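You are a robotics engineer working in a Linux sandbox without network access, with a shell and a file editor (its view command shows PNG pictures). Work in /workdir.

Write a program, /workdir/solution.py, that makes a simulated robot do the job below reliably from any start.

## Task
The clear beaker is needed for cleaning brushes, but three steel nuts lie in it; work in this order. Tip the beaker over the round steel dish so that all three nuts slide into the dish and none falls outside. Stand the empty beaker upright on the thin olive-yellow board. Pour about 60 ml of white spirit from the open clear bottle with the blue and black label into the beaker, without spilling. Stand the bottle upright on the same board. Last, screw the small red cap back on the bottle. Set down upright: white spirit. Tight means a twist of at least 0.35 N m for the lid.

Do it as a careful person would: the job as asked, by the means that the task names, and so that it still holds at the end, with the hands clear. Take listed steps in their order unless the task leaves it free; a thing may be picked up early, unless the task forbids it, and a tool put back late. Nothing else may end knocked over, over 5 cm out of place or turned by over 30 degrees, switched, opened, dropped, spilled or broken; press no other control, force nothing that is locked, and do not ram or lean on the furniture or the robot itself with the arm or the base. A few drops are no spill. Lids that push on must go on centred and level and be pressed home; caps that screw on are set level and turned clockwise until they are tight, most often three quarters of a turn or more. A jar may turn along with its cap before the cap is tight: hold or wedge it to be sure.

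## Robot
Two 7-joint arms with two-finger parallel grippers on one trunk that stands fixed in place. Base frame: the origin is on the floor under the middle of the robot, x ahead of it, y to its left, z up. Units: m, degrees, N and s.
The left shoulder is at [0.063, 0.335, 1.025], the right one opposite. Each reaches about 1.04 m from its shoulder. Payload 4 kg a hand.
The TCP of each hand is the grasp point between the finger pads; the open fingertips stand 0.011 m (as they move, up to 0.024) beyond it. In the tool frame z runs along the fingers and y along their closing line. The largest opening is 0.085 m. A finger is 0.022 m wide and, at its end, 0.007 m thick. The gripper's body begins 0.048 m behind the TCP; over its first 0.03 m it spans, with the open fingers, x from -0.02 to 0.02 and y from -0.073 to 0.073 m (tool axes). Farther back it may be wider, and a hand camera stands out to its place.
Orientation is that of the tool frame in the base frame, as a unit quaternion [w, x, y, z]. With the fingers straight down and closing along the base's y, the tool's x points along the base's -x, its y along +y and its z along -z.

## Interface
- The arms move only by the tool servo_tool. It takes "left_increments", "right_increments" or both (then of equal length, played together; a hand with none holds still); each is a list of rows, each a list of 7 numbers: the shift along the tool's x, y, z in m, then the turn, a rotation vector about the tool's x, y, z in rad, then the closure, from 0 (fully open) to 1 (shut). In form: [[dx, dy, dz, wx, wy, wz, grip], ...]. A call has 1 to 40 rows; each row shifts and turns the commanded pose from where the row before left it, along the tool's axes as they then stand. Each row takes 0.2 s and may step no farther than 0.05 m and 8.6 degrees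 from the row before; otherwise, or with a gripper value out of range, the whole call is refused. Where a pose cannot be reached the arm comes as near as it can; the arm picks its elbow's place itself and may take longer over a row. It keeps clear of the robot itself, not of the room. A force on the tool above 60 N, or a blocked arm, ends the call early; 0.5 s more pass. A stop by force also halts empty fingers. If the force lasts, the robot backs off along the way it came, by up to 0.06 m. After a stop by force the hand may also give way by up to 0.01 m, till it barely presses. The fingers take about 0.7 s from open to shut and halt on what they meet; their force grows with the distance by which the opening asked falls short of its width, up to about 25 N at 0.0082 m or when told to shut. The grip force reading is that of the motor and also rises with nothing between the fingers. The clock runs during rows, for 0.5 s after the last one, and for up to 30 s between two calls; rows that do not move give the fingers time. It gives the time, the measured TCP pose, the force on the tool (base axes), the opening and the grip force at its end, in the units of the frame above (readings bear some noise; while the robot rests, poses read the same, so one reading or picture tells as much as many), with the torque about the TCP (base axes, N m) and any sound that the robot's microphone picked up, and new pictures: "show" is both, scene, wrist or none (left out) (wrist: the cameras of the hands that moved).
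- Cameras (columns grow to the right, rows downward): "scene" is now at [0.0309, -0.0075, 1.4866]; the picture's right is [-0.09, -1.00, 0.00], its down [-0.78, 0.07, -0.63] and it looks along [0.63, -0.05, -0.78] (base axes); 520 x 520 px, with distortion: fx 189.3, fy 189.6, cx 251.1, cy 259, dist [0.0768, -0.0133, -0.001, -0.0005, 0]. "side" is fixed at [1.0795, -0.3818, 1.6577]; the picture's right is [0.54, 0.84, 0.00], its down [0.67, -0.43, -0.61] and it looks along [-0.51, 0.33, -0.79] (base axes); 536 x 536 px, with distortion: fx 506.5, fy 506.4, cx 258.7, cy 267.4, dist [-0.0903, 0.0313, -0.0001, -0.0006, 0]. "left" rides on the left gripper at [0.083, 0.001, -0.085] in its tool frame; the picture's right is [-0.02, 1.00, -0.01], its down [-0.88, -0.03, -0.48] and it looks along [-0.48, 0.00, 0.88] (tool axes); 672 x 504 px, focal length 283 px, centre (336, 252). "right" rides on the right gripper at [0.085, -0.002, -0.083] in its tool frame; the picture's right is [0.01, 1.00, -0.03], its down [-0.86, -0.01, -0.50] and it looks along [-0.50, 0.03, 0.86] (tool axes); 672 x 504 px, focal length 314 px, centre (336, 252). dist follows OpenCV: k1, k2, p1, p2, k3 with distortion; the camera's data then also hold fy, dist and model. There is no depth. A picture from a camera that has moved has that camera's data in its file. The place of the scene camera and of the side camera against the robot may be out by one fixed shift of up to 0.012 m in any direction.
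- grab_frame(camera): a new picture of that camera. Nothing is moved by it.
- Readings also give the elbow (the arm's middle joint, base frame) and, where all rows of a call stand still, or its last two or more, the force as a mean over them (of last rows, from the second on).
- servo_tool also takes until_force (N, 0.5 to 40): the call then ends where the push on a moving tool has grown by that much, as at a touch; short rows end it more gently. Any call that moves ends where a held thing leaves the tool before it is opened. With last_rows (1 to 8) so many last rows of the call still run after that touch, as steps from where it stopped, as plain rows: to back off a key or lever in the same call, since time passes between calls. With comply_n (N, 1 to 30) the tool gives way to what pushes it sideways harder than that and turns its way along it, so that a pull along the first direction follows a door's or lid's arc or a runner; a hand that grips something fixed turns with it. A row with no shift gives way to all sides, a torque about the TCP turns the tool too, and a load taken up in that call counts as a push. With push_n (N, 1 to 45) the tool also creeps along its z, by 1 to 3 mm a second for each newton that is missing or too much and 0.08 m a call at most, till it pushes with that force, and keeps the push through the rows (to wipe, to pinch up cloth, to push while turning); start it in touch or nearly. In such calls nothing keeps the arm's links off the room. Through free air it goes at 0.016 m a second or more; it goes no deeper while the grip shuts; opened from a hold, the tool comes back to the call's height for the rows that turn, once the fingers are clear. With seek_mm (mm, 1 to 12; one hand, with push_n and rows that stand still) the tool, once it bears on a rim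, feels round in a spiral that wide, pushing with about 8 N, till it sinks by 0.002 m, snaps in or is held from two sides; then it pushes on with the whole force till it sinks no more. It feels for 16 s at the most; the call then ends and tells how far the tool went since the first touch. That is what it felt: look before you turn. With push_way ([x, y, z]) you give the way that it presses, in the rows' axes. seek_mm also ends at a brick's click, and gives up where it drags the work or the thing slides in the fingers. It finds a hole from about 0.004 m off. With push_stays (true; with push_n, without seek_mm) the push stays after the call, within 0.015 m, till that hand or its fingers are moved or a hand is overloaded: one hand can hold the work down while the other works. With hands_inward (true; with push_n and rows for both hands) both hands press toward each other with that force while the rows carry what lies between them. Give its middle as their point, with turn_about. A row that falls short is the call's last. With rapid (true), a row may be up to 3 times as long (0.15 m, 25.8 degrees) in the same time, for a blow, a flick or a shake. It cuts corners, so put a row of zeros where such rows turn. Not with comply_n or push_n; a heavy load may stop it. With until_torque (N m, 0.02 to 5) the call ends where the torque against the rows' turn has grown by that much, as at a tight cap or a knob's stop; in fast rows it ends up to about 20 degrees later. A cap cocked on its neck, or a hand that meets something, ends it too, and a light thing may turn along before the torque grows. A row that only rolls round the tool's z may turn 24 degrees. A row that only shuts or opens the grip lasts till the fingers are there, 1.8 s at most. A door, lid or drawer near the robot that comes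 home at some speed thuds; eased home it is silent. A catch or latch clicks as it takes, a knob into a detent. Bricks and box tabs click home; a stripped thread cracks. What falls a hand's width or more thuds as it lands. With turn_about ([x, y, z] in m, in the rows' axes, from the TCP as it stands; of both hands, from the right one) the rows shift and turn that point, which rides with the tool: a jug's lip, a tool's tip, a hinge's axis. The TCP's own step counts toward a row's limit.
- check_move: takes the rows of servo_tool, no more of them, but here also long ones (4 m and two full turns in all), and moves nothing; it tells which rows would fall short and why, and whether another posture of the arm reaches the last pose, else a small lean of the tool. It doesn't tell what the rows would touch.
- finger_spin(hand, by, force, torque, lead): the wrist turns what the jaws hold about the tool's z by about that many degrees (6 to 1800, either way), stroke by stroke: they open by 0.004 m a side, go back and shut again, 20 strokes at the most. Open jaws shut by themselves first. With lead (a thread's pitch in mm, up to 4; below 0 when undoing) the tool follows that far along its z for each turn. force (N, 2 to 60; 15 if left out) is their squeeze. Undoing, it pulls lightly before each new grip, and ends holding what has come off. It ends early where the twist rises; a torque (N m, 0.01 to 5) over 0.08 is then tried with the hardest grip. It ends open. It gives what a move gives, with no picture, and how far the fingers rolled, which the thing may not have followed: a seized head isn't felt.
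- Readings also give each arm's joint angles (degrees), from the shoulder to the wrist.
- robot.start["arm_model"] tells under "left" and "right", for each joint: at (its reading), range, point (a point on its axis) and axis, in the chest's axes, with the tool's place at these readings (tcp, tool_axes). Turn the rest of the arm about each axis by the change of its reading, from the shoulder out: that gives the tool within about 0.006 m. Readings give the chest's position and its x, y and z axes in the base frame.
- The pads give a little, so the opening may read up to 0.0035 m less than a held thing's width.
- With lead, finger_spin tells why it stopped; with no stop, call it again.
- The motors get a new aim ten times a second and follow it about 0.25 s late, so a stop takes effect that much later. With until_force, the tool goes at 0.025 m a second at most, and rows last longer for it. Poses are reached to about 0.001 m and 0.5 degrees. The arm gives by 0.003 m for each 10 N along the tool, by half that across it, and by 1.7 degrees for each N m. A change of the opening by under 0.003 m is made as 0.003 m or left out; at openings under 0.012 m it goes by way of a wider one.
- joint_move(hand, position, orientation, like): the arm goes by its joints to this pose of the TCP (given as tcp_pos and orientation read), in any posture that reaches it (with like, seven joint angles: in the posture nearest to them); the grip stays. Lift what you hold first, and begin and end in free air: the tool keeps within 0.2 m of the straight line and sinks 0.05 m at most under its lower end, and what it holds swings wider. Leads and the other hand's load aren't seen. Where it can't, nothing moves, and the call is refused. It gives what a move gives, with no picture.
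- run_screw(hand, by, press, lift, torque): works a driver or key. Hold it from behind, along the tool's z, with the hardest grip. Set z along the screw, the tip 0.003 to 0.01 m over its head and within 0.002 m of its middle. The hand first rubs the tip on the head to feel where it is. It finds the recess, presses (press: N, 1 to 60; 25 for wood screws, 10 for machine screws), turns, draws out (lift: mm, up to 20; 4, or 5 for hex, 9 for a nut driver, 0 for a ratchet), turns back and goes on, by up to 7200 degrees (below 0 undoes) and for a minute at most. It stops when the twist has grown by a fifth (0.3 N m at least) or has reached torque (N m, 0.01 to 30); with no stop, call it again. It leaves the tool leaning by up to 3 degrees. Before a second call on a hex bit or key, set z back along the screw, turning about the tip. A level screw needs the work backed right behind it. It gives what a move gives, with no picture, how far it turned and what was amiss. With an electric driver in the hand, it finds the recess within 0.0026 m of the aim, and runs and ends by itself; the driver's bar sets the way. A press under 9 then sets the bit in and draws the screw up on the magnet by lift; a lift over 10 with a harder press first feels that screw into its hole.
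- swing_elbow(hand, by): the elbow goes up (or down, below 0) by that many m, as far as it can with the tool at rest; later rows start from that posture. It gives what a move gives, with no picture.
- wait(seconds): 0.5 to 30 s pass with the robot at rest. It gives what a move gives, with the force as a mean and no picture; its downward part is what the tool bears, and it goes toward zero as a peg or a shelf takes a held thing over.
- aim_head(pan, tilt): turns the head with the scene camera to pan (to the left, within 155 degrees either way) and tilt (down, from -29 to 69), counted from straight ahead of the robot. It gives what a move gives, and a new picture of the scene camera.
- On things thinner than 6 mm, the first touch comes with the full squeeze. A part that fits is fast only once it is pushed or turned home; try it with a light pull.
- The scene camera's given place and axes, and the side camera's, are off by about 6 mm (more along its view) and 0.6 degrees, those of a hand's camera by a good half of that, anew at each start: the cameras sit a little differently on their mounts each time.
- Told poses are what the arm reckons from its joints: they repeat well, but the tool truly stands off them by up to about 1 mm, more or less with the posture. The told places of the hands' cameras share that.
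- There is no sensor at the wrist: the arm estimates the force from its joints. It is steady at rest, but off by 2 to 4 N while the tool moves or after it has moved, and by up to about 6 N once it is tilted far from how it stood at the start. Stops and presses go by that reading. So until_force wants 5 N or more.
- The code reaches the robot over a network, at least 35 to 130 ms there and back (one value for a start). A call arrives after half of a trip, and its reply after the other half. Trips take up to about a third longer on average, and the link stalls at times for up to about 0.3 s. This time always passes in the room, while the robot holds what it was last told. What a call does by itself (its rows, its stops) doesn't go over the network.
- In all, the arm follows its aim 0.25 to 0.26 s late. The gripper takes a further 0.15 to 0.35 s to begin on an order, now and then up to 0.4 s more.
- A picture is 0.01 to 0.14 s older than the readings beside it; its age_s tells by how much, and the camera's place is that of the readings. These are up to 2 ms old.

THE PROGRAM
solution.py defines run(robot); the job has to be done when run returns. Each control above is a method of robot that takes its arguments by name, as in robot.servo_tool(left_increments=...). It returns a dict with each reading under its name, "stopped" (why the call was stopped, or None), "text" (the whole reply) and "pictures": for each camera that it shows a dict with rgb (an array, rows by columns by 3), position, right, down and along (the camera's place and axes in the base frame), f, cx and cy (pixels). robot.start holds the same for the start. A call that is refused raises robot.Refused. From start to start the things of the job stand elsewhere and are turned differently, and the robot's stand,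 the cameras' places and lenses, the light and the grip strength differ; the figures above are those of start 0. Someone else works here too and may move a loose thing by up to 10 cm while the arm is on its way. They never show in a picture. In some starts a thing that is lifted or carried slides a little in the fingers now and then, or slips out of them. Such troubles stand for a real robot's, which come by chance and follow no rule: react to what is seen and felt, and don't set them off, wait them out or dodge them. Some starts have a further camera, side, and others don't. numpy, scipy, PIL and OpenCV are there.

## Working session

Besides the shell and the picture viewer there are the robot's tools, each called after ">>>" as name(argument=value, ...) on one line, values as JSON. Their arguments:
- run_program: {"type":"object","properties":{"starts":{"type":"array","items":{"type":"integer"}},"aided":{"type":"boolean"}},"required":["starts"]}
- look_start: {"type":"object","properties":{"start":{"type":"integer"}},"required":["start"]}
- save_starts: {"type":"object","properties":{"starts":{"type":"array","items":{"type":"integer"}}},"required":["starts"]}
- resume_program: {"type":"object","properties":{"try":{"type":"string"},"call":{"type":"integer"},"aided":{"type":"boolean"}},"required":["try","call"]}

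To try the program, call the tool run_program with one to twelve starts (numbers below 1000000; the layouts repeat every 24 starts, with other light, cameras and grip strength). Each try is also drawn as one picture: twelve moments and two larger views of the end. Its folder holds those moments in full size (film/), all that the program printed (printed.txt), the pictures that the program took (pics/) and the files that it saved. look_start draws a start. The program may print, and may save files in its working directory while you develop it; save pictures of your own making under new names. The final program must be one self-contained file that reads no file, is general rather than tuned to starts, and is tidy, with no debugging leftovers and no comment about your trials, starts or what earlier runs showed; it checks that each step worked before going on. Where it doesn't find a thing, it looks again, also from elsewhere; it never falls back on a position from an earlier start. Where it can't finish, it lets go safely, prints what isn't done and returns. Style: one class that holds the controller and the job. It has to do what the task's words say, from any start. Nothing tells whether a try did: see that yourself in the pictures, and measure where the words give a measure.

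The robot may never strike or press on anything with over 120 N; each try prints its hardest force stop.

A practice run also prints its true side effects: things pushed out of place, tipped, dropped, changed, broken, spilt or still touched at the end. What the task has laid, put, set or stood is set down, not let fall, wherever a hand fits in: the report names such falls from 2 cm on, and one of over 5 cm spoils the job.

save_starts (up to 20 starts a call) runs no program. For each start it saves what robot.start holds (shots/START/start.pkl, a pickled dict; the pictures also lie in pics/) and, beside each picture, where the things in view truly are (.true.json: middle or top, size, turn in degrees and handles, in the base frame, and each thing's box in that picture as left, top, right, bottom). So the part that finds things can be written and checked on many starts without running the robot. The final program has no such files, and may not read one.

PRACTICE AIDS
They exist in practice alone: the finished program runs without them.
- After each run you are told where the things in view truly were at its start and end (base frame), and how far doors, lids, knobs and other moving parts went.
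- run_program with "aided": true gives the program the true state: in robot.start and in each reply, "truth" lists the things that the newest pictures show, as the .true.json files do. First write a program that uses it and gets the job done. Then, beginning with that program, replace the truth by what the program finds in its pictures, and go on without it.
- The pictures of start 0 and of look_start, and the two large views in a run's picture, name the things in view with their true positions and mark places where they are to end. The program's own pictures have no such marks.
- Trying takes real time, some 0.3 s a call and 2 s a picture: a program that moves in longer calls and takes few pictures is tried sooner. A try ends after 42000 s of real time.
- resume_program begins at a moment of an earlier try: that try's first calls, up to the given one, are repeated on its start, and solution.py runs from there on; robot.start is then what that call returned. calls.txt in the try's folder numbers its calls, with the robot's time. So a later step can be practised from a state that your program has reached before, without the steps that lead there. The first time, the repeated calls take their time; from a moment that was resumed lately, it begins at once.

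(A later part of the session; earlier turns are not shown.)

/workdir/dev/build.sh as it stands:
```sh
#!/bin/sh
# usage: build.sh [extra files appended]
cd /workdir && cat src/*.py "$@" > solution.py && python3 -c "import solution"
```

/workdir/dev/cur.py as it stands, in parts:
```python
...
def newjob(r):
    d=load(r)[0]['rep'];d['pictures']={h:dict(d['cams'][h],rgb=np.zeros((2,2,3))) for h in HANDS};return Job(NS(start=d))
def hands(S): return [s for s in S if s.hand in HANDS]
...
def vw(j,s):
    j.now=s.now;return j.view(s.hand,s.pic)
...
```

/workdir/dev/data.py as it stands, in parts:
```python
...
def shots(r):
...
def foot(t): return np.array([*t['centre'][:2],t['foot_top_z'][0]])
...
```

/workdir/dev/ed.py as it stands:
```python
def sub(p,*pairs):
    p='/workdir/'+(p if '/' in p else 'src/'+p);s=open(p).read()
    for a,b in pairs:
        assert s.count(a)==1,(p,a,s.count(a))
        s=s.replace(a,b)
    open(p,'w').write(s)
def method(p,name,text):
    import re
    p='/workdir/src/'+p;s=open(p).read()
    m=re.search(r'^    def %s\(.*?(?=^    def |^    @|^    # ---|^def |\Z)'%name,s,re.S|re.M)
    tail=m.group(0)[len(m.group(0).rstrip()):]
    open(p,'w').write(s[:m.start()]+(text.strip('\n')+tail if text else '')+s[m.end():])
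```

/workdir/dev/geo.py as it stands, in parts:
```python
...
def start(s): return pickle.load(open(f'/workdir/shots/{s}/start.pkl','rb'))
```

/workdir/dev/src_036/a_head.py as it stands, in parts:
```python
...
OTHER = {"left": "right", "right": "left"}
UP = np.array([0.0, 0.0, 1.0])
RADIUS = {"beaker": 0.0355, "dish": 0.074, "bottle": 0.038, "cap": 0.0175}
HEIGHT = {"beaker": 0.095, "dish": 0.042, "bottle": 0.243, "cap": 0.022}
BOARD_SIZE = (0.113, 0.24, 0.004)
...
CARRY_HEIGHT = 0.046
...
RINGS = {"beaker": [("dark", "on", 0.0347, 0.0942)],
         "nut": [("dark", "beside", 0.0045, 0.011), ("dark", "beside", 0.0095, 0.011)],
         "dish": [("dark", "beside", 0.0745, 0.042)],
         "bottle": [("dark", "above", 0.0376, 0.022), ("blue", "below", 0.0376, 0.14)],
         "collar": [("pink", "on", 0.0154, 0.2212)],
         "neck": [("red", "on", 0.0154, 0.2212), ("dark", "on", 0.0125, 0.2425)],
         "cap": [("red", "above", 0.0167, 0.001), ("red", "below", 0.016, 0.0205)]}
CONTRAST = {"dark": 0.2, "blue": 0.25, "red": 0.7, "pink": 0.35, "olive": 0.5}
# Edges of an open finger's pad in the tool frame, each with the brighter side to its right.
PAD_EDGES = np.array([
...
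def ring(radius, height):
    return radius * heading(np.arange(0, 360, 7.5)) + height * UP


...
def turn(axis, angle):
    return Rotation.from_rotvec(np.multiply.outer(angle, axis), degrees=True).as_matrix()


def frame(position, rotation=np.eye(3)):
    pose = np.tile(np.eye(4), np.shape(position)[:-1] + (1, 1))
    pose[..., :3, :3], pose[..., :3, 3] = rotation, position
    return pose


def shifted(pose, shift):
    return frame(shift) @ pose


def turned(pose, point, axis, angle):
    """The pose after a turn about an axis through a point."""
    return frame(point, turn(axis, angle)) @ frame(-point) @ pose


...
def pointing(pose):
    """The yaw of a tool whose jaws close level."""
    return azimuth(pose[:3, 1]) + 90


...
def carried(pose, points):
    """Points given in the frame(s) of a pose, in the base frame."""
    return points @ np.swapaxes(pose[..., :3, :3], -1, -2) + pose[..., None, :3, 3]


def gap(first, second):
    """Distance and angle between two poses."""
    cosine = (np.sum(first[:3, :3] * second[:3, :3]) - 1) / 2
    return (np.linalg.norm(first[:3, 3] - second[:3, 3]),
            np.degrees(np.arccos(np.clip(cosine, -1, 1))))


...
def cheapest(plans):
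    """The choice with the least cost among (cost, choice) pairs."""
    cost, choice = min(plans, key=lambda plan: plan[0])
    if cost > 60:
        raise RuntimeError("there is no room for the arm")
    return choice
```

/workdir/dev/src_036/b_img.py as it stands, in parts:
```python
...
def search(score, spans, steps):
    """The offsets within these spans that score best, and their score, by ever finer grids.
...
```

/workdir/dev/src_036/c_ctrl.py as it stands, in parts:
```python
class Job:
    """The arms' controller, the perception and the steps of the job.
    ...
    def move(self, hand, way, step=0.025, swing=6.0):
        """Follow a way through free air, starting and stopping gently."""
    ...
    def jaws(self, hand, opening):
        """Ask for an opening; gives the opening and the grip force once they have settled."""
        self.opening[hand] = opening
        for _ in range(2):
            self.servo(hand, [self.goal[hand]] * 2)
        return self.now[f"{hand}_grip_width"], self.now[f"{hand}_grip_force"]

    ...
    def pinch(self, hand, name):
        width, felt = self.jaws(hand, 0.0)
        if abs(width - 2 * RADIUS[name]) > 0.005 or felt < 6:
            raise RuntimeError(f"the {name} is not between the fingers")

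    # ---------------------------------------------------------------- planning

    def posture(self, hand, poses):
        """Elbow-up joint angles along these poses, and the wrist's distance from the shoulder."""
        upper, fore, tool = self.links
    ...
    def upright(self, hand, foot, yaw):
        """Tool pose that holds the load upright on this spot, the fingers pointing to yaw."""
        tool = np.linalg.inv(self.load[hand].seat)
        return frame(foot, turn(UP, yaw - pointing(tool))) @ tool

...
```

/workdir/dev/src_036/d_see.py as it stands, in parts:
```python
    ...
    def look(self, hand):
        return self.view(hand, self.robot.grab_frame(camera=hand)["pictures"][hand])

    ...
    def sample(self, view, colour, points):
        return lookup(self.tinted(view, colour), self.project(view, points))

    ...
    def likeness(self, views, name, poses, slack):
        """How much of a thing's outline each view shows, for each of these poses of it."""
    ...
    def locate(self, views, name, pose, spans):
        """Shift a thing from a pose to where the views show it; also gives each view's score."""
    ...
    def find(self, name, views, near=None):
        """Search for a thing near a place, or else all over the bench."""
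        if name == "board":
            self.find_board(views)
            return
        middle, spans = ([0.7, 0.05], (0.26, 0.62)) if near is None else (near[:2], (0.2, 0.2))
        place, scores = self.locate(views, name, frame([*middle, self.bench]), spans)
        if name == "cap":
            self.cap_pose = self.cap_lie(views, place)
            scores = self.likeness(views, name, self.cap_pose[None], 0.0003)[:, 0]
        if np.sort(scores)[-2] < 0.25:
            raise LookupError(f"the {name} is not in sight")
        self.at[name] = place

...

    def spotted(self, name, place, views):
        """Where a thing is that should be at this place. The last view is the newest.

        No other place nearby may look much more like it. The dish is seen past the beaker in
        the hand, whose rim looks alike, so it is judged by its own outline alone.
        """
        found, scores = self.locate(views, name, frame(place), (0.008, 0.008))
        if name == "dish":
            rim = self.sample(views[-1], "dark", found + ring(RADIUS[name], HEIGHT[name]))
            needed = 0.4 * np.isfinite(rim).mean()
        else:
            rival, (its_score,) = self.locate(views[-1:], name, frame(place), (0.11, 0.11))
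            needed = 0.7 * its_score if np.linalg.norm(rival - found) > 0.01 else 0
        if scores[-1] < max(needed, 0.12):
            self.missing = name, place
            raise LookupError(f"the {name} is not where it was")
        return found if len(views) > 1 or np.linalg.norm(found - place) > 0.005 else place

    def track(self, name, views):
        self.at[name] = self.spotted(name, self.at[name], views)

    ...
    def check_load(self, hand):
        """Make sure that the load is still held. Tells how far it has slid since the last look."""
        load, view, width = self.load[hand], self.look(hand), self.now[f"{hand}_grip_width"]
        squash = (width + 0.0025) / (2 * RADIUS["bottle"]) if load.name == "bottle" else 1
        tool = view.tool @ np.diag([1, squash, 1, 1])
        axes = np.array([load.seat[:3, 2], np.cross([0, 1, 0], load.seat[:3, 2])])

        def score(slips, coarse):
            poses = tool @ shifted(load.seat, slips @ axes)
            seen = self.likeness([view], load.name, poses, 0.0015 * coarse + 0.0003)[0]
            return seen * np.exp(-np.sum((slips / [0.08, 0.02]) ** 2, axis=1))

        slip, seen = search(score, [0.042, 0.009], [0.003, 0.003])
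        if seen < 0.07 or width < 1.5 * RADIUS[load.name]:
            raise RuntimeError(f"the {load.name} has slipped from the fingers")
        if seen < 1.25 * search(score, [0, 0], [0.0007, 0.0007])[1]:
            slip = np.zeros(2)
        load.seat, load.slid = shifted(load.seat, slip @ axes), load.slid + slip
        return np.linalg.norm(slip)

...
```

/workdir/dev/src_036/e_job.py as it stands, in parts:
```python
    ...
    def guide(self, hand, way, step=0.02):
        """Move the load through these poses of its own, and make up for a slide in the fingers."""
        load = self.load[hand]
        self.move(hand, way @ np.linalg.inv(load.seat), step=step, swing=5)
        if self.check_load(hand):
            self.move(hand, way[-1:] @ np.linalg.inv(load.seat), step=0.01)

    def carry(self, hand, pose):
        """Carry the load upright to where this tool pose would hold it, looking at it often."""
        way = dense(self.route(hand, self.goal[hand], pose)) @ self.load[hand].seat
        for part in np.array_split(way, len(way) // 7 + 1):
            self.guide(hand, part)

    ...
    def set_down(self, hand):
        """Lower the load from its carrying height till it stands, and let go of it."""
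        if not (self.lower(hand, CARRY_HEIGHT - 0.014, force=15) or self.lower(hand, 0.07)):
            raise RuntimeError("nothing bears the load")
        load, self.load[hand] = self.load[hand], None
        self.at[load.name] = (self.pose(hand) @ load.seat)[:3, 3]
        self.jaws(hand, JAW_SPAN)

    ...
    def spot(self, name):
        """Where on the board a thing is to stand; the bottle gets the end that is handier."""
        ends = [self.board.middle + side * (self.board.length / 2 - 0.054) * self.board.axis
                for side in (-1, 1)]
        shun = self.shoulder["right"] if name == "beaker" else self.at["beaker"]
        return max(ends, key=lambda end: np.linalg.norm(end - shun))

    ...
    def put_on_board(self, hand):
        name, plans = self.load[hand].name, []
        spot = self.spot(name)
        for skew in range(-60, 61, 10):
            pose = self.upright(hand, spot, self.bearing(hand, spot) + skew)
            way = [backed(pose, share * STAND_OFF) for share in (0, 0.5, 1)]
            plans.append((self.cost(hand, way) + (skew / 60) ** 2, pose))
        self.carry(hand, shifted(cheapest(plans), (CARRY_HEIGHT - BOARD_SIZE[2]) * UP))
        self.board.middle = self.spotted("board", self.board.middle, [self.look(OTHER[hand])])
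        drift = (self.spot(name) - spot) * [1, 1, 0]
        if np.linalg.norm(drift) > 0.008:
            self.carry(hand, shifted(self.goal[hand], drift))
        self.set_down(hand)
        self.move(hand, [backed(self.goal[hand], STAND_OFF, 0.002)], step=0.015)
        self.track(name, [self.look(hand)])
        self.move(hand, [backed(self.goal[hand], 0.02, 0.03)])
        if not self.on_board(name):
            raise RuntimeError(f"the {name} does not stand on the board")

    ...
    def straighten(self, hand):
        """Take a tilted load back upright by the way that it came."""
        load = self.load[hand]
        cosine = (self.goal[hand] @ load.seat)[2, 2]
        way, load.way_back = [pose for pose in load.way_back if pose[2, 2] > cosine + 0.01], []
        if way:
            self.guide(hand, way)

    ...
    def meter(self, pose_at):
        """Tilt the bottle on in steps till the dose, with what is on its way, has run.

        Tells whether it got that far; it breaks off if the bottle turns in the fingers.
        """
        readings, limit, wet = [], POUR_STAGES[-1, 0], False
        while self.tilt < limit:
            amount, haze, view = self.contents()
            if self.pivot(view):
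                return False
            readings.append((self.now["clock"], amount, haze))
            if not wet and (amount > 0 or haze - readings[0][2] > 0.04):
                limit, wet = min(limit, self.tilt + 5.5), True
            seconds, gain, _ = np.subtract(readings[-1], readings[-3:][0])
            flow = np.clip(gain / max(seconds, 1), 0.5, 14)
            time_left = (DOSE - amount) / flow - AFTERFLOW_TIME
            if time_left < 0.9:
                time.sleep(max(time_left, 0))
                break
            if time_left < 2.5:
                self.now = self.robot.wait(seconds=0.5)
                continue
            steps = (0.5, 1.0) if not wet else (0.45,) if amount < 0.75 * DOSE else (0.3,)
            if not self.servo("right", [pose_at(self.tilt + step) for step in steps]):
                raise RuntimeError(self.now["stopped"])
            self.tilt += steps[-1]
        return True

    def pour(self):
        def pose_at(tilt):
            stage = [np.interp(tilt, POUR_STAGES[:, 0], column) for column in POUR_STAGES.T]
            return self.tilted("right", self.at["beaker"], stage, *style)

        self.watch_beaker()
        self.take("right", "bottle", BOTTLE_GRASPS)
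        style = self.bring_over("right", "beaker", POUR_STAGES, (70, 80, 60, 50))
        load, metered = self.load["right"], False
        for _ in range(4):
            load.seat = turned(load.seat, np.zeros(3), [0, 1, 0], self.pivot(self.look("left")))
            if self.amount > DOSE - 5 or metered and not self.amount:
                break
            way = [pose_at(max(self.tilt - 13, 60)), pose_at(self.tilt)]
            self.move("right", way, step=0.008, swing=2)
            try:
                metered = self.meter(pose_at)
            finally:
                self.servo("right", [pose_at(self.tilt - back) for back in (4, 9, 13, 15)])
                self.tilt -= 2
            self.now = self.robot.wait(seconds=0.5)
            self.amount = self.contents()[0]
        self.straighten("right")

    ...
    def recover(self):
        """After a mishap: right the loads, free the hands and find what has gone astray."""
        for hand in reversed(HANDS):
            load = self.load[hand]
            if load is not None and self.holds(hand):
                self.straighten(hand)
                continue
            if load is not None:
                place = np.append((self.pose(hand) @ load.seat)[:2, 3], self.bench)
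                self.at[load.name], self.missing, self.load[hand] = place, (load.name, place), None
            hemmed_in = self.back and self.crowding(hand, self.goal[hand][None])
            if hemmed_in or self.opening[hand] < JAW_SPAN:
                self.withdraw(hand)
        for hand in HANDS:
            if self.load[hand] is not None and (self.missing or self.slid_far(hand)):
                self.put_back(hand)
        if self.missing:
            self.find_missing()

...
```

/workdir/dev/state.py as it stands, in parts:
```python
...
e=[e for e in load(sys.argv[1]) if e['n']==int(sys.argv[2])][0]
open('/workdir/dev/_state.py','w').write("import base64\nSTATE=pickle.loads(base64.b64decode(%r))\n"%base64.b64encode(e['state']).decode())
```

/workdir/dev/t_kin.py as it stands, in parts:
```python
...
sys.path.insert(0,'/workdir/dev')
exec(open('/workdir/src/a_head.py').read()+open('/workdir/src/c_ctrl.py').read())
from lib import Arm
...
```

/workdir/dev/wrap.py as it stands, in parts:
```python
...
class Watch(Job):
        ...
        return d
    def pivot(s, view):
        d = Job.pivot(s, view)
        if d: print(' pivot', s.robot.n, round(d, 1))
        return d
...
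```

```bash
cd /workdir/dev && cat > /tmp/e.py <<'EOF'
import sys;sys.path.insert(0,'/workdir/dev')
from ed import *
sub('a_head.py',('''         "bottle": [("dark", "above", 0.0376, 0.022), ("blue", "below", 0.0376, 0.14)],
''','''         "label": [("dark", "above", 0.0376, 0.022), ("blue", "below", 0.0376, 0.14)],
'''),('''("red", "below", 0.016, 0.0205)]}
''','''("red", "below", 0.016, 0.0205)]}
RINGS["bottle"] = RINGS["label"] + [("pink", "above", 0.017, 0.2185)]
'''))
sub('d_see.py',('''        if np.sort(scores)[-2] < 0.25:''','''        if np.sort(scores)[-2] < 0.23:'''))
method('d_see.py','spotted','''
    def spotted(self, name, place, views):
        """Where a thing is that should be at this place. The last view is the newest.

        No other place nearby may look much more like it. The dish is seen past the beaker in
        the hand, whose rim looks alike, so it is judged by its own outline alone.
        """
        part = "label" if name == "bottle" else name
        found, scores = self.locate(views, part, frame(place), (0.008, 0.008))
        if name == "dish":
            rim = self.sample(views[-1], "dark", found + ring(RADIUS[name], HEIGHT[name]))
            needed = 0.4 * np.isfinite(rim).mean()
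        else:
            rival, (its_score,) = self.locate(views[-1:], part, frame(place), (0.11, 0.11))
            needed = 0.7 * its_score if np.linalg.norm(rival - found) > 0.01 else 0
        if scores[-1] < max(needed, 0.12):
            self.missing = name, place
            raise LookupError(f"the {name} is not where it was")
        return found if len(views) > 1 or np.linalg.norm(found - place) > 0.005 else place
''')
method('d_see.py','pivot','''
    def pivot(self, view, part):
        """The angle by which a part of the bottle shows it to have turned between the pads."""
        def score(offsets, coarse):
            angle, across, along = offsets.T
            poses = (self.pose("right") @ frame(np.outer(across, [0, 1, 0]), turn([0, 1, 0], angle))
                     @ self.load["right"].seat @ frame(np.outer(along, UP)))
            seen = self.likeness([view], part, poses, 0.002 * coarse + 0.0003)[0]
            return seen - 20 * np.abs(along)

        (angle, _, _), seen = search(score, [24, 0.012, 0], [2, 0.004, 0.004])
        if seen < 0.18:
            raise LookupError(f"the {part} is not in sight")
        return angle if abs(angle) > 3.5 else 0.0

    def allow_for_pivot(self, view, part):
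        load = self.load["right"]
        load.seat = turned(load.seat, np.zeros(3), [0, 1, 0], self.pivot(view, part))
''')
sub('d_see.py',('''search(score, [0.042, 0.009], [0.003, 0.003])
        if seen < 0.07 or width < 1.5 * RADIUS[load.name]:''','''search(score, [0.051, 0.009], [0.003, 0.003])
        if seen < 0.045 or not self.holds(hand):'''))
sub('c_ctrl.py',('''            raise RuntimeError(f"the {name} is not between the fingers")
''','''            raise RuntimeError(f"the {name} is not between the fingers")

    def holds(self, hand):
        return (self.now[f"{hand}_grip_force"] > 5
                and self.now[f"{hand}_grip_width"] > 1.5 * RADIUS[self.load[hand].name])
'''))
method('e_job.py','holds','')
sub('e_job.py',('''            if load is not None and self.holds(hand):
                self.straighten(hand)
                continue
            if load is not None:
''','''            if load is not None:
                self.jaws(hand, self.opening[hand])
                if self.holds(hand):
                    self.straighten(hand)
                    continue
'''),('''        if self.check_load(hand):
            self.move(''','''        if self.check_load(hand):
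            if (self.pose(hand) @ load.seat)[2, 3] < self.bench + 0.012:
                self.set_down(hand)
                raise RuntimeError(f"the {load.name} has slid down to the bench")
            self.move('''),
('''            load.seat = turned(load.seat, np.zeros(3), [0, 1, 0], self.pivot(self.look("left")))
''','''            self.allow_for_pivot(self.look("left"), "collar")
'''),('''        load, metered = self.load["right"], False
''','''        metered = False
'''),('if self.pivot(view):','if self.pivot(view, "collar"):'),
('''        self.carry(hand, shifted(cheapest(plans), (CARRY_HEIGHT - BOARD_SIZE[2]) * UP))
        self.board.middle = self.spotted("board", self.board.middle, [self.look(OTHER[hand])])
        drift = (self.spot(name) - spot) * [1, 1, 0]
        if np.linalg.norm(drift) > 0.008:
            self.carry(hand, shifted(self.goal[hand], drift))
''','''        self.carry(hand, shifted(cheapest(plans), rise))
        view = self.look(OTHER[hand])
        self.board.middle = self.spotted("board", self.board.middle, [view])
        if name == "bottle":
            self.allow_for_pivot(view, name)
        pose = self.upright(hand, self.spot(name) + rise, pointing(self.goal[hand]))
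        if np.any(np.greater(gap(self.goal[hand], pose), (0.008, 3))):
            self.carry(hand, pose)
'''),('''        spot = self.spot(name)
''','''        spot, rise = self.spot(name), (CARRY_HEIGHT - BOARD_SIZE[2]) * UP
'''))
sub('dev/wrap.py',('''def pivot(s, view):
        d = Job.pivot(s, view)
        if d: print(' pivot', s.robot.n,''','''def pivot(s, view, part):
        d = Job.pivot(s, view, part)
        if d: print(' pivot', part, s.robot.n,'''))
EOF
python3 /tmp/e.py && cat > t_new.py <<'EOF'
"""replay check_load / find / step_back / pivot with the current src on logged runs"""
from cur import *
import collections
np.set_printoptions(precision=2,suppress=True,linewidth=200)
def one(r):
    L=load(r);ST={e['n']:e.get('state') for e in L};j=newjob(r);S=hands(shots(r));out=[];prev=None
    for s in S:
        if not ST.get(s.n-1): continue
        if s.tag.endswith('check_load/look'):
            vars(j).update(pickle.loads(ST[s.n-1]));j.outline.update(newjob(r).outline);l=j.load[s.hand];v=vw(j,s);j.look=lambda h:v
            try: d=j.check_load(s.hand)
            except RuntimeError: print('RAISE',r,s.n);continue
            del j.look
            if l.name in s.T:
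                e=np.array(s.T[l.name]['centre'])-carried(j.pose(s.hand)@l.seat,HEIGHT[l.name]/2*UP[None])[0]
                out.append(('load '+l.name,[d*1e3,np.linalg.norm(e)*1e3,((j.pose(s.hand)@l.seat)[2,3]-j.bench)*1e3]))
                if np.linalg.norm(e)>.009 or d>.02: print(r,s.n,l.name,round(d*1e3),e*1e3)
        elif s.hand=='left' and s.tag.endswith('stand_bottle/put_on_board/look'):
            vars(j).update(pickle.loads(ST[s.n-1]));j.outline.update(newjob(r).outline)
            out.append(('pivot',[j.pivot(vw(j,s),'bottle')]))
        elif s.tag.endswith('step_back/look'):
            vars(j).update(pickle.loads(ST[s.n-1]));j.outline.update(newjob(r).outline);v=vw(j,s)
            if prev is not None and 'bottle' in s.T:
                p,sc=j.locate([prev,v],'bottle',frame(j.at['bottle']),(.016,.016));out.append(('back',[np.linalg.norm((p-foot(s.T['bottle']))[:2])*1e3,sc.max()]))
            prev=v
    return out
if __name__=='__main__':
    D=collections.defaultdict(list)
    for k,row in sum(pmap(one,sum((runs(p) for p in sys.argv[1:]),[])),[]): D[k].append(row)
    for k,a in D.items(): print(k,len(a),'min',np.min(a,0),'med',np.median(a,0),'max',np.max(a,0))
EOF
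time python3 t_new.py '02[67]' '03[15]'
```

```text
026_start105 26 beaker 39 [-1.72 -0.62  1.76]
026_start105 52 beaker 25 [-2.51  1.88  2.46]
026_start102 23 beaker 37 [-1.78  1.03  0.53]
027_start118 23 beaker 22 [-1.09  3.67  1.96]
031_start258 23 beaker 40 [ 4.01 -4.17 -0.4 ]
load beaker 418 min [0.   0.4  0.73] med [ 0.    2.07 48.18] max [39.98  7.21 89.68]
load bottle 279 min [ 0.    0.09 31.  ] med [ 0.    1.54 45.81] max [ 17.32   7.44 162.43]
pivot 37 min [0.] med [0.] max [0.]
load cap 74 min [ 0.    0.28 35.79] med [  0.     1.19 166.82] max [  0.     4.86 288.77]
back 37 min [0.14 0.4 ] med [1.1  0.51] max [2.31 0.54]
real	0m30.865s
user	0m54.755s
sys	0m2.532s
```

```bash
cd /workdir && diff -r dev/src_036 src; cmp solution.py dev/final_036.py && echo "solution.py is still the 036 build"
```

```text
diff -r dev/src_036/a_head.py src/a_head.py
61c61
<          "bottle": [("dark", "above", 0.0376, 0.022), ("blue", "below", 0.0376, 0.14)],
---
>          "label": [("dark", "above", 0.0376, 0.022), ("blue", "below", 0.0376, 0.14)],
64a65
> RINGS["bottle"] = RINGS["label"] + [("pink", "above", 0.017, 0.2185)]
diff -r dev/src_036/c_ctrl.py src/c_ctrl.py
115a116,119
>     def holds(self, hand):
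>         return (self.now[f"{hand}_grip_force"] > 5
>                 and self.now[f"{hand}_grip_width"] > 1.5 * RADIUS[self.load[hand].name])
> 
diff -r dev/src_036/d_see.py src/d_see.py
217c217
<         if np.sort(scores)[-2] < 0.25:
---
>         if np.sort(scores)[-2] < 0.23:
273c273,274
<         found, scores = self.locate(views, name, frame(place), (0.008, 0.008))
---
>         part = "label" if name == "bottle" else name
>         found, scores = self.locate(views, part, frame(place), (0.008, 0.008))
278c279
<             rival, (its_score,) = self.locate(views[-1:], name, frame(place), (0.11, 0.11))
---
>             rival, (its_score,) = self.locate(views[-1:], part, frame(place), (0.11, 0.11))
295,296c296,297
<     def pivot(self, view):
<         """The angle by which the tilted bottle has turned between the finger pads, if it has."""
---
>     def pivot(self, view, part):
>         """The angle by which a part of the bottle shows it to have turned between the pads."""
301c302
<             seen = self.likeness([view], "collar", poses, 0.002 * coarse + 0.0003)[0]
---
>             seen = self.likeness([view], part, poses, 0.002 * coarse + 0.0003)[0]
306c307
<             raise LookupError("the bottle's collar is not in sight")
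---
>             raise LookupError(f"the {part} is not in sight")
308a310,313
>     def allow_for_pivot(self, view, part):
>         load = self.load["right"]
>         load.seat = turned(load.seat, np.zeros(3), [0, 1, 0], self.pivot(view, part))
> 
321,322c326,327
<         slip, seen = search(score, [0.042, 0.009], [0.003, 0.003])
<         if seen < 0.07 or width < 1.5 * RADIUS[load.name]:
---
>         slip, seen = search(score, [0.051, 0.009], [0.003, 0.003])
>         if seen < 0.045 or not self.holds(hand):
diff -r dev/src_036/e_job.py src/e_job.py
47a48,50
>             if (self.pose(hand) @ load.seat)[2, 3] < self.bench + 0.012:
>                 self.set_down(hand)
>                 raise RuntimeError(f"the {load.name} has slid down to the bench")
89c92
<         spot = self.spot(name)
---
>         spot, rise = self.spot(name), (CARRY_HEIGHT - BOARD_SIZE[2]) * UP
94,98c97,104
<         self.carry(hand, shifted(cheapest(plans), (CARRY_HEIGHT - BOARD_SIZE[2]) * UP))
<         self.board.middle = self.spotted("board", self.board.middle, [self.look(OTHER[hand])])
<         drift = (self.spot(name) - spot) * [1, 1, 0]
<         if np.linalg.norm(drift) > 0.008:
<             self.carry(hand, shifted(self.goal[hand], drift))
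---
>         self.carry(hand, shifted(cheapest(plans), rise))
>         view = self.look(OTHER[hand])
>         self.board.middle = self.spotted("board", self.board.middle, [view])
>         if name == "bottle":
>             self.allow_for_pivot(view, name)
>         pose = self.upright(hand, self.spot(name) + rise, pointing(self.goal[hand]))
>         if np.any(np.greater(gap(self.goal[hand], pose), (0.008, 3))):
>             self.carry(hand, pose)
174c180
<             if self.pivot(view):
---
>             if self.pivot(view, "collar"):
202c208
<         load, metered = self.load["right"], False
---
>         metered = False
204c210
<             load.seat = turned(load.seat, np.zeros(3), [0, 1, 0], self.pivot(self.look("left")))
---
>             self.allow_for_pivot(self.look("left"), "collar")
402,404d407
<             if load is not None and self.holds(hand):
<                 self.straighten(hand)
<                 continue
405a409,412
>                 self.jaws(hand, self.opening[hand])
>                 if self.holds(hand):
>                     self.straighten(hand)
>                     continue
416,419d422
< 
<     def holds(self, hand):
<         width, felt = self.jaws(hand, self.opening[hand])
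<         return felt > 5 and width > 1.5 * RADIUS[self.load[hand].name]
solution.py is still the 036 build
```

```bash
cd /workdir && cat > dev/x_dp.py <<'EOF'
class DP(Watch):
    DRY = True
    done = ()
    def guide(s, hand, way, step=0.02):
        name = s.load[hand].name; s.done += (name,)
        if name == 'bottle' and s.done.count(name) == 2 and len(way) > 1:
            s.move(hand, way[:len(way) // 2] @ np.linalg.inv(s.load[hand].seat)); way = way[len(way) // 2:]
            print('DROP', name, s.robot.n); o = s.opening[hand]; s.jaws(hand, .078); print(s.jaws(hand, o))
        Job.guide(s, hand, way, step)
    def stand_bottle(s):
        if 'piv' not in s.done and s.load['right']:
            s.done += ('piv',); L = s.load['right']
            a = 15 * (1 if int(abs(s.robot.start['left_tcp_pos'][1]) * 1e4) % 2 else -1)
            L.seat = turned(L.seat, np.zeros(3), [0, 1, 0], -a); print(' made', s.robot.n, a)
        Job.stand_bottle(s)
    def cap_bottle(s): pass
KIND = DP
EOF
dev/build.sh dev/wrap.py dev/x_dp.py
```

```text
(no output)
```

>>> run_program(starts=[302,309,210,211,212,215,220,225], aided=true)

```text
start 302: the program ran to its end; ended at 267 s after 164 calls; force stops 0; side effects: none; picture: runs/038_start302/film.png
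truly, at the start (base frame, m): lab beaker middle [0.626, 0.095, 0.815], turned -134.0 degrees; steel parts dish middle [0.602, 0.371, 0.789], turned 137.0 degrees; painted hardboard offcut middle [0.603, -0.105, 0.77], turned -120.0 degrees; white spirit bottle middle [0.764, -0.285, 0.889], turned 64.0 degrees; extractor switch middle [0.846, 0.169, 1.057], turned to -0.0 degrees (shut 0.0, open 50.0)
truly, at the end (base frame, m): lab beaker middle [0.67, -0.144, 0.819], turned -139.0 degrees; steel parts dish middle [0.602, 0.371, 0.789], turned 137.0 degrees; steel nut middle [0.564, 0.377, 0.786], turned 25.0 degrees; steel nut middle [0.556, 0.36, 0.79], turned -132.0 degrees; steel nut middle [0.563, 0.379, 0.793], turned 9.0 degrees; painted hardboard offcut middle [0.603, -0.105, 0.77], turned -120.0 degrees; white spirit bottle middle [0.541, -0.069, 0.893], turned 45.0 degrees; lid middle [0.588, -0.277, 0.779], turned -132.0 degrees; filter door middle [0.864, 0.287, 0.969], turned to 0.0 degrees (shut 0.0, open 110.0); extractor switch middle [0.846, 0.169, 1.057], turned to -0.0 degrees (shut 0.0, open 50.0)
truly, parts that move: extractor switch turns from 0 (shut) to 50 (open) degrees: -0 at the start, -0 to -0 on the way, -0 at the end; filter door turns from 0 (shut) to 110 (open) degrees: 0 at the start, 0 to 0 on the way, 0 at the end; extractor fan turns from 0 (shut) to 360 (open) degrees: 0 at the start, 0 to 0 on the way, 0 at the end; dust drawer slides from 0 (shut) to 90 (open) mm: 0 at the start, 0 to 0 on the way, 0 at the end; table crank turns from 0 (shut) to 8000 (open) degrees: -0 at the start, -0 to -0 on the way, -0 at the end
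  SLID beaker 23 10 err [1. 1. 1.]
  SLID bottle 70 6 err [-1.  0.  6.]
DROP bottle 73
(0.0689, 16.9)
  SLID bottle 79 24 err [  6.  -2. -20.]
  SLID bottle 82 16 err [ 3. -2. -4.]
Could not pour 60 ml of white spirit: the bottle has slid too far in the fingers
  OFF bottle 104 [-6. -1.  7.] 0
  OFF bottle 106 [-6. -1.  9.] 0
  SLID bottle 111 5 err [ 3.  0. -6.]
  SLID bottle 115 0 err [ 4.  0. -7.]
  SLID bottle 117 15 err [-2. -1.  7.]
  SLID bottle 121 8 err [ 2. -1. -0.]
  SLID bottle 133 8 err [-2. -0.  7.]
 made 134 15
  SLID bottle 138 10 err [ 4.  1. 16.]
  SLID bottle 141 0 err [ 3.  0. 15.]
  SLID bottle 143 0 err [ 1.  0. 15.]
  SLID bottle 145 0 err [ 0.  0. 16.]
  SLID bottle 147 0 err [ 1. -0. 16.]
 pivot bottle 148 15.5
  SLID bottle 150 11 err [-1. -0.  4.]
The beaker holds about 0 ml.
Not done: pour 60 ml of white spirit
calls 164 clock 267.4 real 471

start 309: the program ran to its end; ended at 183 s after 96 calls; force stops 0; side effects: white spirit is still touched; picture: runs/038_start309/film.png
truly, at the start (base frame, m): lab beaker middle [0.65, 0.097, 0.799], turned -20.0 degrees; steel parts dish middle [0.783, 0.334, 0.772], turned 15.0 degrees; painted hardboard offcut middle [0.828, -0.133, 0.753], turned 7.0 degrees; white spirit bottle middle [0.821, -0.359, 0.873], turned -148.0 degrees
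truly, at the end (base frame, m): lab beaker middle [0.819, -0.067, 0.803], turned -13.0 degrees; steel parts dish middle [0.782, 0.334, 0.772], turned 15.0 degrees; painted hardboard offcut middle [0.828, -0.133, 0.753], turned 7.0 degrees; white spirit bottle middle [0.814, -0.356, 0.873], turned -137.0 degrees; lid middle [0.663, -0.35, 0.762], turned -111.0 degrees; extractor plug middle [1.003, -0.289, 0.866], turned -89.0 degrees; extractor cord middle [1.042, -0.218, 0.764]; extractor switch middle [0.921, 0.12, 1.041], turned to -0.0 degrees (shut 0.0, open 50.0); filter door middle [0.934, 0.238, 0.953], turned to 0.0 degrees (shut 0.0, open 110.0); drill plug middle [0.999, -0.069, 0.866], turned -89.0 degrees; filter cartridge middle [0.994, 0.232, 0.933], turned -89.0 degrees; dust drawer middle [0.974, 0.232, 0.823], slid to 0.0 (shut 0.0, open 0.09); filter cartridge middle [1.209, -0.177, 0.796], turned -58.0 degrees
truly, parts that move: extractor switch turns from 0 (shut) to 50 (open) degrees: -0 at the start, -0 to -0 on the way, -0 at the end; filter door turns from 0 (shut) to 110 (open) degrees: 0 at the start, 0 to 0 on the way, 0 at the end; dust drawer slides from 0 (shut) to 90 (open) mm: 0 at the start, 0 to 0 on the way, 0 at the end; table crank turns from 0 (shut) to 8000 (open) degrees: -0 at the start, -0 to -0 on the way, -0 at the end
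  SLID bottle 65 22 err [-2. -0.  1.]
DROP bottle 68
(0.0745, 28.7)
  SLID bottle 74 34 err [ -6.  -6. -84.]
  SLID bottle 77 37 err [  -4.  -20. -107.]
  STOP 78 _over/carry/guide/guide/move/servo/servo 159.2 row 6 (right hand): the arm was blocked; the commanded pose is now the measured one
Could not pour 60 ml of white spirit: stopped in row 6 (right hand): the arm was blocked; the commanded pose is now the measured one
  SLID bottle 85 18 err [  -4.  -11. -114.]
  STOP 86 _back/carry/guide/guide/move/servo/servo 170.2 row 4 (right hand): the arm was blocked; the commanded pose is now the measured one
Could not recover: stopped in row 4 (right hand): the arm was blocked; the commanded pose is now the measured one
  SLID bottle 90 12 err [  -9.   -4. -100.]
  SLID bottle 93 55 err [   2.   -0. -109.]
  STOP 94 _back/carry/guide/guide/move/servo/servo 181.2 row 4 (right hand): the held thing left the tool; the commanded pose is now the measured 
Could not recover: stopped in row 4 (right hand): the held thing left the tool; the commanded pose is now the measured one
Could not recover: there is no room for the arm
Could not put the load back: there is no room for the arm
The beaker holds about 0 ml.
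Not done: pour 60 ml of white spirit; stand the bottle on the board; screw the cap on; check the result
calls 96 clock 183.2 real 275

start 210: the program ran to its end; ended at 263 s after 147 calls; force stops 0; side effects: none; picture: runs/038_start210/film.png
truly, at the start (base frame, m): lab beaker middle [0.599, 0.159, 0.802], turned 118.0 degrees; steel parts dish middle [0.617, 0.515, 0.775], turned 1.0 degrees; painted hardboard offcut middle [0.663, -0.05, 0.756], turned -47.0 degrees; white spirit bottle middle [0.825, -0.239, 0.876], turned 55.0 degrees
truly, at the end (base frame, m): lab beaker middle [0.71, -0.005, 0.805], turned 138.0 degrees; steel parts dish middle [0.617, 0.515, 0.775], turned 1.0 degrees; steel nut middle [0.587, 0.545, 0.772], turned -110.0 degrees; painted hardboard offcut middle [0.663, -0.05, 0.756], turned -47.0 degrees; white spirit bottle middle [0.609, -0.1, 0.879], turned 38.0 degrees; lid middle [0.654, -0.24, 0.765], turned -112.0 degrees; extractor switch middle [0.877, 0.229, 1.043], turned to -0.0 degrees (shut 0.0, open 50.0); filter door middle [0.883, 0.349, 0.956], turned to 0.0 degrees (shut 0.0, open 110.0)
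truly, parts that move: extractor switch turns from 0 (shut) to 50 (open) degrees: -0 at the start, -0 to -0 on the way, -0 at the end; filter door turns from 0 (shut) to 110 (open) degrees: 0 at the start, 0 to 0 on the way, 0 at the end; dust drawer slides from 0 (shut) to 90 (open) mm: 0 at the start, 0 to 0 on the way, 0 at the end; table crank turns from 0 (shut) to 8000 (open) degrees: -0 at the start, -0 to -0 on the way, -0 at the end; extractor fan turns from 0 (shut) to 360 (open) degrees: 0 at the start, 0 to 0 on the way, 0 at the end
DROP bottle 74
(0.0672, 15.8)
  SLID bottle 80 46 err [ 1. -1. -1.]
Could not pour 60 ml of white spirit: the bottle has slid down to the bench
 made 124 15
  SLID bottle 128 6 err [-8. -2. -6.]
  SLID bottle 131 0 err [-8.  1. -7.]
 pivot bottle 132 17.2
The beaker holds about 0 ml.
Not done: pour 60 ml of white spirit
calls 147 clock 263.1 real 431

start 211: the program ran to its end; ended at 306 s after 174 calls; force stops 0; side effects: none; picture: runs/038_start211/film.png
truly, at the start (base frame, m): lab beaker middle [0.688, -0.054, 0.8], turned -96.0 degrees; steel parts dish middle [0.752, 0.307, 0.773], turned 118.0 degrees; painted hardboard offcut middle [0.71, -0.242, 0.754], turned -58.0 degrees; white spirit bottle middle [0.748, -0.459, 0.874], turned 109.0 degrees; extractor switch middle [0.886, 0.044, 1.041], turned to -0.0 degrees (shut 0.0, open 50.0)
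truly, at the end (base frame, m): lab beaker middle [0.771, -0.205, 0.804], turned -102.0 degrees; steel parts dish middle [0.752, 0.307, 0.773], turned 118.0 degrees; steel nut middle [0.736, 0.358, 0.775], turned 25.0 degrees; steel nut middle [0.722, 0.328, 0.77], turned 95.0 degrees; steel nut middle [0.719, 0.343, 0.775], turned 29.0 degrees; painted hardboard offcut middle [0.71, -0.242, 0.754], turned -58.0 degrees; white spirit bottle middle [0.65, -0.27, 0.878], turned 98.0 degrees; lid middle [0.596, -0.387, 0.763], turned -102.0 degrees
truly, parts that move: extractor switch turns from 0 (shut) to 50 (open) degrees: -0 at the start, -0 to -0 on the way, -0 at the end; filter door turns from 0 (shut) to 110 (open) degrees: 0 at the start, 0 to 0 on the way, 0 at the end; dust drawer slides from 0 (shut) to 90 (open) mm: 0 at the start, 0 to 0 on the way, 0 at the end; table crank turns from 0 (shut) to 8000 (open) degrees: -0 at the start, -0 to -0 on the way, -0 at the end; extractor fan turns from 0 (shut) to 360 (open) degrees: 0 at the start, 0 to 0 on the way, 0 at the end
  SLID beaker 40 6 err [-1.  1.  1.]
DROP bottle 71
(0.068, 18.1)
  SLID bottle 77 46 err [ 3. -1.  0.]
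Could not pour 60 ml of white spirit: the bottle has slid down to the bench
  SLID bottle 106 4 err [ 1. -1. -1.]
 made 118 -15
  SLID bottle 122 12 err [-6.  2. -1.]
 pivot bottle 124 -7.6
  SLID bottle 126 6 err [-2.  2. -4.]
Could not stand the bottle on the board: the bottle is not where it was
The beaker holds about 0 ml.
Not done: pour 60 ml of white spirit
calls 174 clock 306.3 real 499

start 212: the program ran to its end; ended at 240 s after 136 calls; force stops 0; side effects: none; picture: runs/038_start212/film.png
truly, at the start (base frame, m): lab beaker middle [0.715, 0.092, 0.798], turned -109.0 degrees; steel parts dish middle [0.646, 0.333, 0.772], turned -3.0 degrees; painted hardboard offcut middle [0.68, -0.113, 0.753], turned 107.0 degrees; white spirit bottle middle [0.745, -0.354, 0.872], turned 88.0 degrees; lid middle [0.578, -0.328, 0.762], turned -68.0 degrees
truly, at the end (base frame, m): lab beaker middle [0.744, -0.096, 0.802], turned -121.0 degrees; steel parts dish middle [0.646, 0.333, 0.772], turned -3.0 degrees; steel nut middle [0.609, 0.365, 0.769], turned 109.0 degrees; steel nut middle [0.594, 0.336, 0.769], turned -7.0 degrees; steel nut middle [0.652, 0.282, 0.769], turned 138.0 degrees; painted hardboard offcut middle [0.68, -0.113, 0.753], turned 107.0 degrees; white spirit bottle middle [0.599, -0.133, 0.876], turned 87.0 degrees; lid middle [0.578, -0.328, 0.762], turned -68.0 degrees
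truly, parts that move: extractor switch turns from 0 (shut) to 50 (open) degrees: -0 at the start, -0 to -0 on the way, -0 at the end; filter door turns from 0 (shut) to 110 (open) degrees: 0 at the start, 0 to 0 on the way, 0 at the end; extractor fan turns from 0 (shut) to 360 (open) degrees: 0 at the start, 0 to 0 on the way, 0 at the end; dust drawer slides from 0 (shut) to 90 (open) mm: 0 at the start, 0 to 0 on the way, 0 at the end; table crank turns from 0 (shut) to 8000 (open) degrees: -0 at the start, -0 to -0 on the way, -0 at the end
DROP bottle 68
(0.0691, 14.6)
  SLID bottle 74 48 err [-0. -0.  3.]
Could not pour 60 ml of white spirit: the bottle has slid down to the bench
 made 113 -15
  SLID bottle 116 8 err [ 1. -1. -6.]
  SLID bottle 119 6 err [-6.  1. -5.]
 pivot bottle 121 -7.0
  SLID bottle 123 6 err [-3.  0. -6.]
  OFF bottle 130 [ 3. -2.  7.] 0
The beaker holds about 0 ml.
Not done: pour 60 ml of white spirit
calls 136 clock 239.7 real 380

start 215: the program ran to its end; ended at 337 s after 254 calls; force stops 0; side effects: none; picture: runs/038_start215/film.png
truly, at the start (base frame, m): lab beaker middle [0.675, 0.094, 0.814], turned -164.0 degrees; steel parts dish middle [0.678, 0.349, 0.788], turned 149.0 degrees; painted hardboard offcut middle [0.621, -0.09, 0.769], turned 126.0 degrees; white spirit bottle middle [0.818, -0.298, 0.888], turned 168.0 degrees; extractor switch middle [0.826, 0.214, 1.056], turned to -0.0 degrees (shut 0.0, open 50.0); lid middle [0.611, -0.256, 0.778], turned -74.0 degrees
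truly, at the end (base frame, m): lab beaker middle [0.675, -0.051, 0.818], turned -168.0 degrees; steel parts dish middle [0.678, 0.349, 0.788], turned 149.0 degrees; painted hardboard offcut middle [0.621, -0.09, 0.769], turned 126.0 degrees; white spirit bottle middle [0.765, -0.257, 0.888], turned 170.0 degrees; lid middle [0.611, -0.256, 0.778], turned -74.0 degrees; extractor plug middle [0.943, -0.186, 0.882], turned -84.0 degrees; extractor switch middle [0.826, 0.214, 1.056], turned to -0.0 degrees (shut 0.0, open 50.0); filter door middle [0.829, 0.333, 0.968], turned to 0.0 degrees (shut 0.0, open 110.0); drill plug middle [0.919, 0.033, 0.882], turned -84.0 degrees; extractor fan middle [0.916, 0.162, 0.967], turned to 0.0 degrees (shut 0.0, open 360.0); extractor cord middle [0.976, -0.112, 0.779]; dust drawer middle [0.868, 0.33, 0.839], slid to 0.0 (shut 0.0, open 0.09)
truly, parts that move: extractor switch turns from 0 (shut) to 50 (open) degrees: -0 at the start, -0 to -0 on the way, -0 at the end; filter door turns from 0 (shut) to 110 (open) degrees: 0 at the start, 0 to 0 on the way, 0 at the end; dust drawer slides from 0 (shut) to 90 (open) mm: 0 at the start, 0 to 0 on the way, 0 at the end; extractor fan turns from 0 (shut) to 360 (open) degrees: 0 at the start, 0 to 0 on the way, 0 at the end
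DROP bottle 68
(0.066, 15.4)
  SLID bottle 74 49 err [-4. -0.  2.]
Could not pour 60 ml of white spirit: the bottle has slid down to the bench
Could not pour 60 ml of white spirit: the collar is not in sight
Could not pour 60 ml of white spirit: the collar is not in sight
Could not pour 60 ml of white spirit: the collar is not in sight
Could not pour 60 ml of white spirit: the collar is not in sight
  SLID bottle 189 4 err [-2. -0. -2.]
 pivot collar 203 5.9
Could not pour 60 ml of white spirit: the collar is not in sight
  SLID bottle 214 9 err [-8. -1.  2.]
  SLID bottle 223 0 err [-7. -1.  2.]
  SLID bottle 226 0 err [-7. -0.  3.]
 pivot collar 228 5.6
Could not pour 60 ml of white spirit: the collar is not in sight
  SLID bottle 239 6 err [-8. -1.  4.]
  SLID bottle 245 0 err [-8. -1.  4.]
  SLID bottle 247 0 err [-8. -0.  4.]
The beaker holds about 0 ml.
Not done: pour 60 ml of white spirit; stand the bottle on the board; screw the cap on; check the result
calls 254 clock 336.5 real 696

start 220: the program ran to its end; ended at 241 s after 147 calls; force stops 0; side effects: none; picture: runs/038_start220/film.png
truly, at the start (base frame, m): lab beaker middle [0.658, 0.092, 0.804], turned -172.0 degrees; steel parts dish middle [0.817, 0.53, 0.777], turned 116.0 degrees; painted hardboard offcut middle [0.693, -0.092, 0.758], turned -14.0 degrees; white spirit bottle middle [0.816, -0.323, 0.878], turned 4.0 degrees; lid middle [0.646, -0.284, 0.767], turned -110.0 degrees
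truly, at the end (base frame, m): lab beaker middle [0.713, -0.026, 0.807], turned -165.0 degrees; steel parts dish middle [0.817, 0.53, 0.777], turned 116.0 degrees; steel nut middle [0.798, 0.503, 0.778], turned -88.0 degrees; steel nut middle [0.833, 0.48, 0.778], turned 177.0 degrees; steel nut middle [0.812, 0.481, 0.774], turned -75.0 degrees; painted hardboard offcut middle [0.693, -0.092, 0.758], turned -14.0 degrees; white spirit bottle middle [0.677, -0.158, 0.881], turned 0.0 degrees; lid middle [0.646, -0.284, 0.767], turned -110.0 degrees
truly, parts that move: extractor switch turns from 0 (shut) to 50 (open) degrees: -0 at the start, -0 to -0 on the way, -0 at the end; filter door turns from 0 (shut) to 110 (open) degrees: 0 at the start, 0 to 0 on the way, 0 at the end; extractor fan turns from 0 (shut) to 360 (open) degrees: 0 at the start, 0 to 0 on the way, 0 at the end; dust drawer slides from 0 (shut) to 90 (open) mm: 0 at the start, 0 to 0 on the way, 0 at the end; table crank turns from 0 (shut) to 8000 (open) degrees: -0 at the start, -0 to -0 on the way, -0 at the end; table vice screw turns from -634 (shut) to 2336 (open) degrees: 0 at the start, 0 to 0 on the way, 0 at the end; drill table slides from 0 (shut) to 200 (open) mm: -0 at the start, -0 to -0 on the way, -0 at the end; table vice jaw slides from -7 (shut) to 26 (open) mm: 0 at the start, 0 to 0 on the way, 0 at the end
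  SLID beaker 55 5 err [2. 1. 0.]
DROP bottle 84
(0.0672, 16.1)
  SLID bottle 90 48 err [-1. -1.  0.]
Could not pour 60 ml of white spirit: the bottle has slid down to the bench
 made 130 15
 pivot bottle 134 19.0
The beaker holds about 0 ml.
Not done: pour 60 ml of white spirit
calls 147 clock 240.6 real 343

start 225: the program ran to its end; ended at 353 s after 258 calls; force stops 0; side effects: none; picture: runs/038_start225/film.png
truly, at the start (base frame, m): lab beaker middle [0.611, 0.084, 0.802], turned -43.0 degrees; steel parts dish middle [0.738, 0.358, 0.775], turned 90.0 degrees; painted hardboard offcut middle [0.74, -0.139, 0.756], turned -136.0 degrees; white spirit bottle middle [0.784, -0.374, 0.876], turned 142.0 degrees
truly, at the end (base frame, m): lab beaker middle [0.782, -0.186, 0.806], turned -30.0 degrees; steel parts dish middle [0.738, 0.358, 0.775], turned 90.0 degrees; painted hardboard offcut middle [0.74, -0.139, 0.756], turned -136.0 degrees; white spirit bottle middle [0.755, -0.334, 0.876], turned 123.0 degrees; lid middle [0.608, -0.361, 0.765], turned -86.0 degrees; extractor switch middle [0.903, 0.081, 1.043], turned to -0.0 degrees (shut 0.0, open 50.0); extractor plug middle [0.954, -0.332, 0.869], turned -93.0 degrees; drill plug middle [0.966, -0.113, 0.869], turned -93.0 degrees; extractor fan middle [0.984, 0.015, 0.954], turned to 0.0 degrees (shut 0.0, open 360.0); filter door middle [0.926, 0.198, 0.956], turned to 0.0 degrees (shut 0.0, open 110.0); extractor cord middle [0.999, -0.265, 0.766]; filter cartridge middle [0.985, 0.187, 0.936], turned -93.0 degrees; dust drawer middle [0.964, 0.189, 0.826], slid to 0.0 (shut 0.0, open 0.09)
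truly, parts that move: extractor switch turns from 0 (shut) to 50 (open) degrees: -0 at the start, -0 to -0 on the way, -0 at the end; filter door turns from 0 (shut) to 110 (open) degrees: 0 at the start, 0 to 0 on the way, 0 at the end; dust drawer slides from 0 (shut) to 90 (open) mm: 0 at the start, 0 to 0 on the way, 0 at the end; extractor fan turns from 0 (shut) to 360 (open) degrees: 0 at the start, 0 to 0 on the way, 0 at the end; table crank turns from 0 (shut) to 8000 (open) degrees: -0 at the start, -0 to -0 on the way, -0 at the end
DROP bottle 71
(0.0688, 12.2)
  SLID bottle 77 50 err [-2. -0.  1.]
Could not pour 60 ml of white spirit: the bottle has slid down to the bench
  OFF bottle 90 [  4.  -1. -20.] 0
  OFF bottle 92 [ 10.  -1. -18.] 0
  SLID bottle 99 12 err [-4.  0. -0.]
 pivot collar 110 4.1
Could not pour 60 ml of white spirit: the collar is not in sight
  SLID bottle 132 13 err [-9.  5.  6.]
 pivot collar 135 4.4
Could not pour 60 ml of white spirit: the collar is not in sight
  SLID bottle 146 0 err [-9.  4.  6.]
  SLID bottle 154 0 err [-9.  5.  6.]
  SLID bottle 157 0 err [-8.  2.  3.]
Could not pour 60 ml of white spirit: the collar is not in sight
  SLID bottle 170 5 err [-3.  1.  2.]
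Could not pour 60 ml of white spirit: the collar is not in sight
Could not pour 60 ml of white spirit: the collar is not in sight
Could not pour 60 ml of white spirit: the collar is not in sight
  SLID bottle 250 8 err [-4.  0.  2.]
The beaker holds about 0 ml.
Not done: pour 60 ml of white spirit; stand the bottle on the board; screw the cap on; check the result
calls 258 clock 352.9 real 585
```

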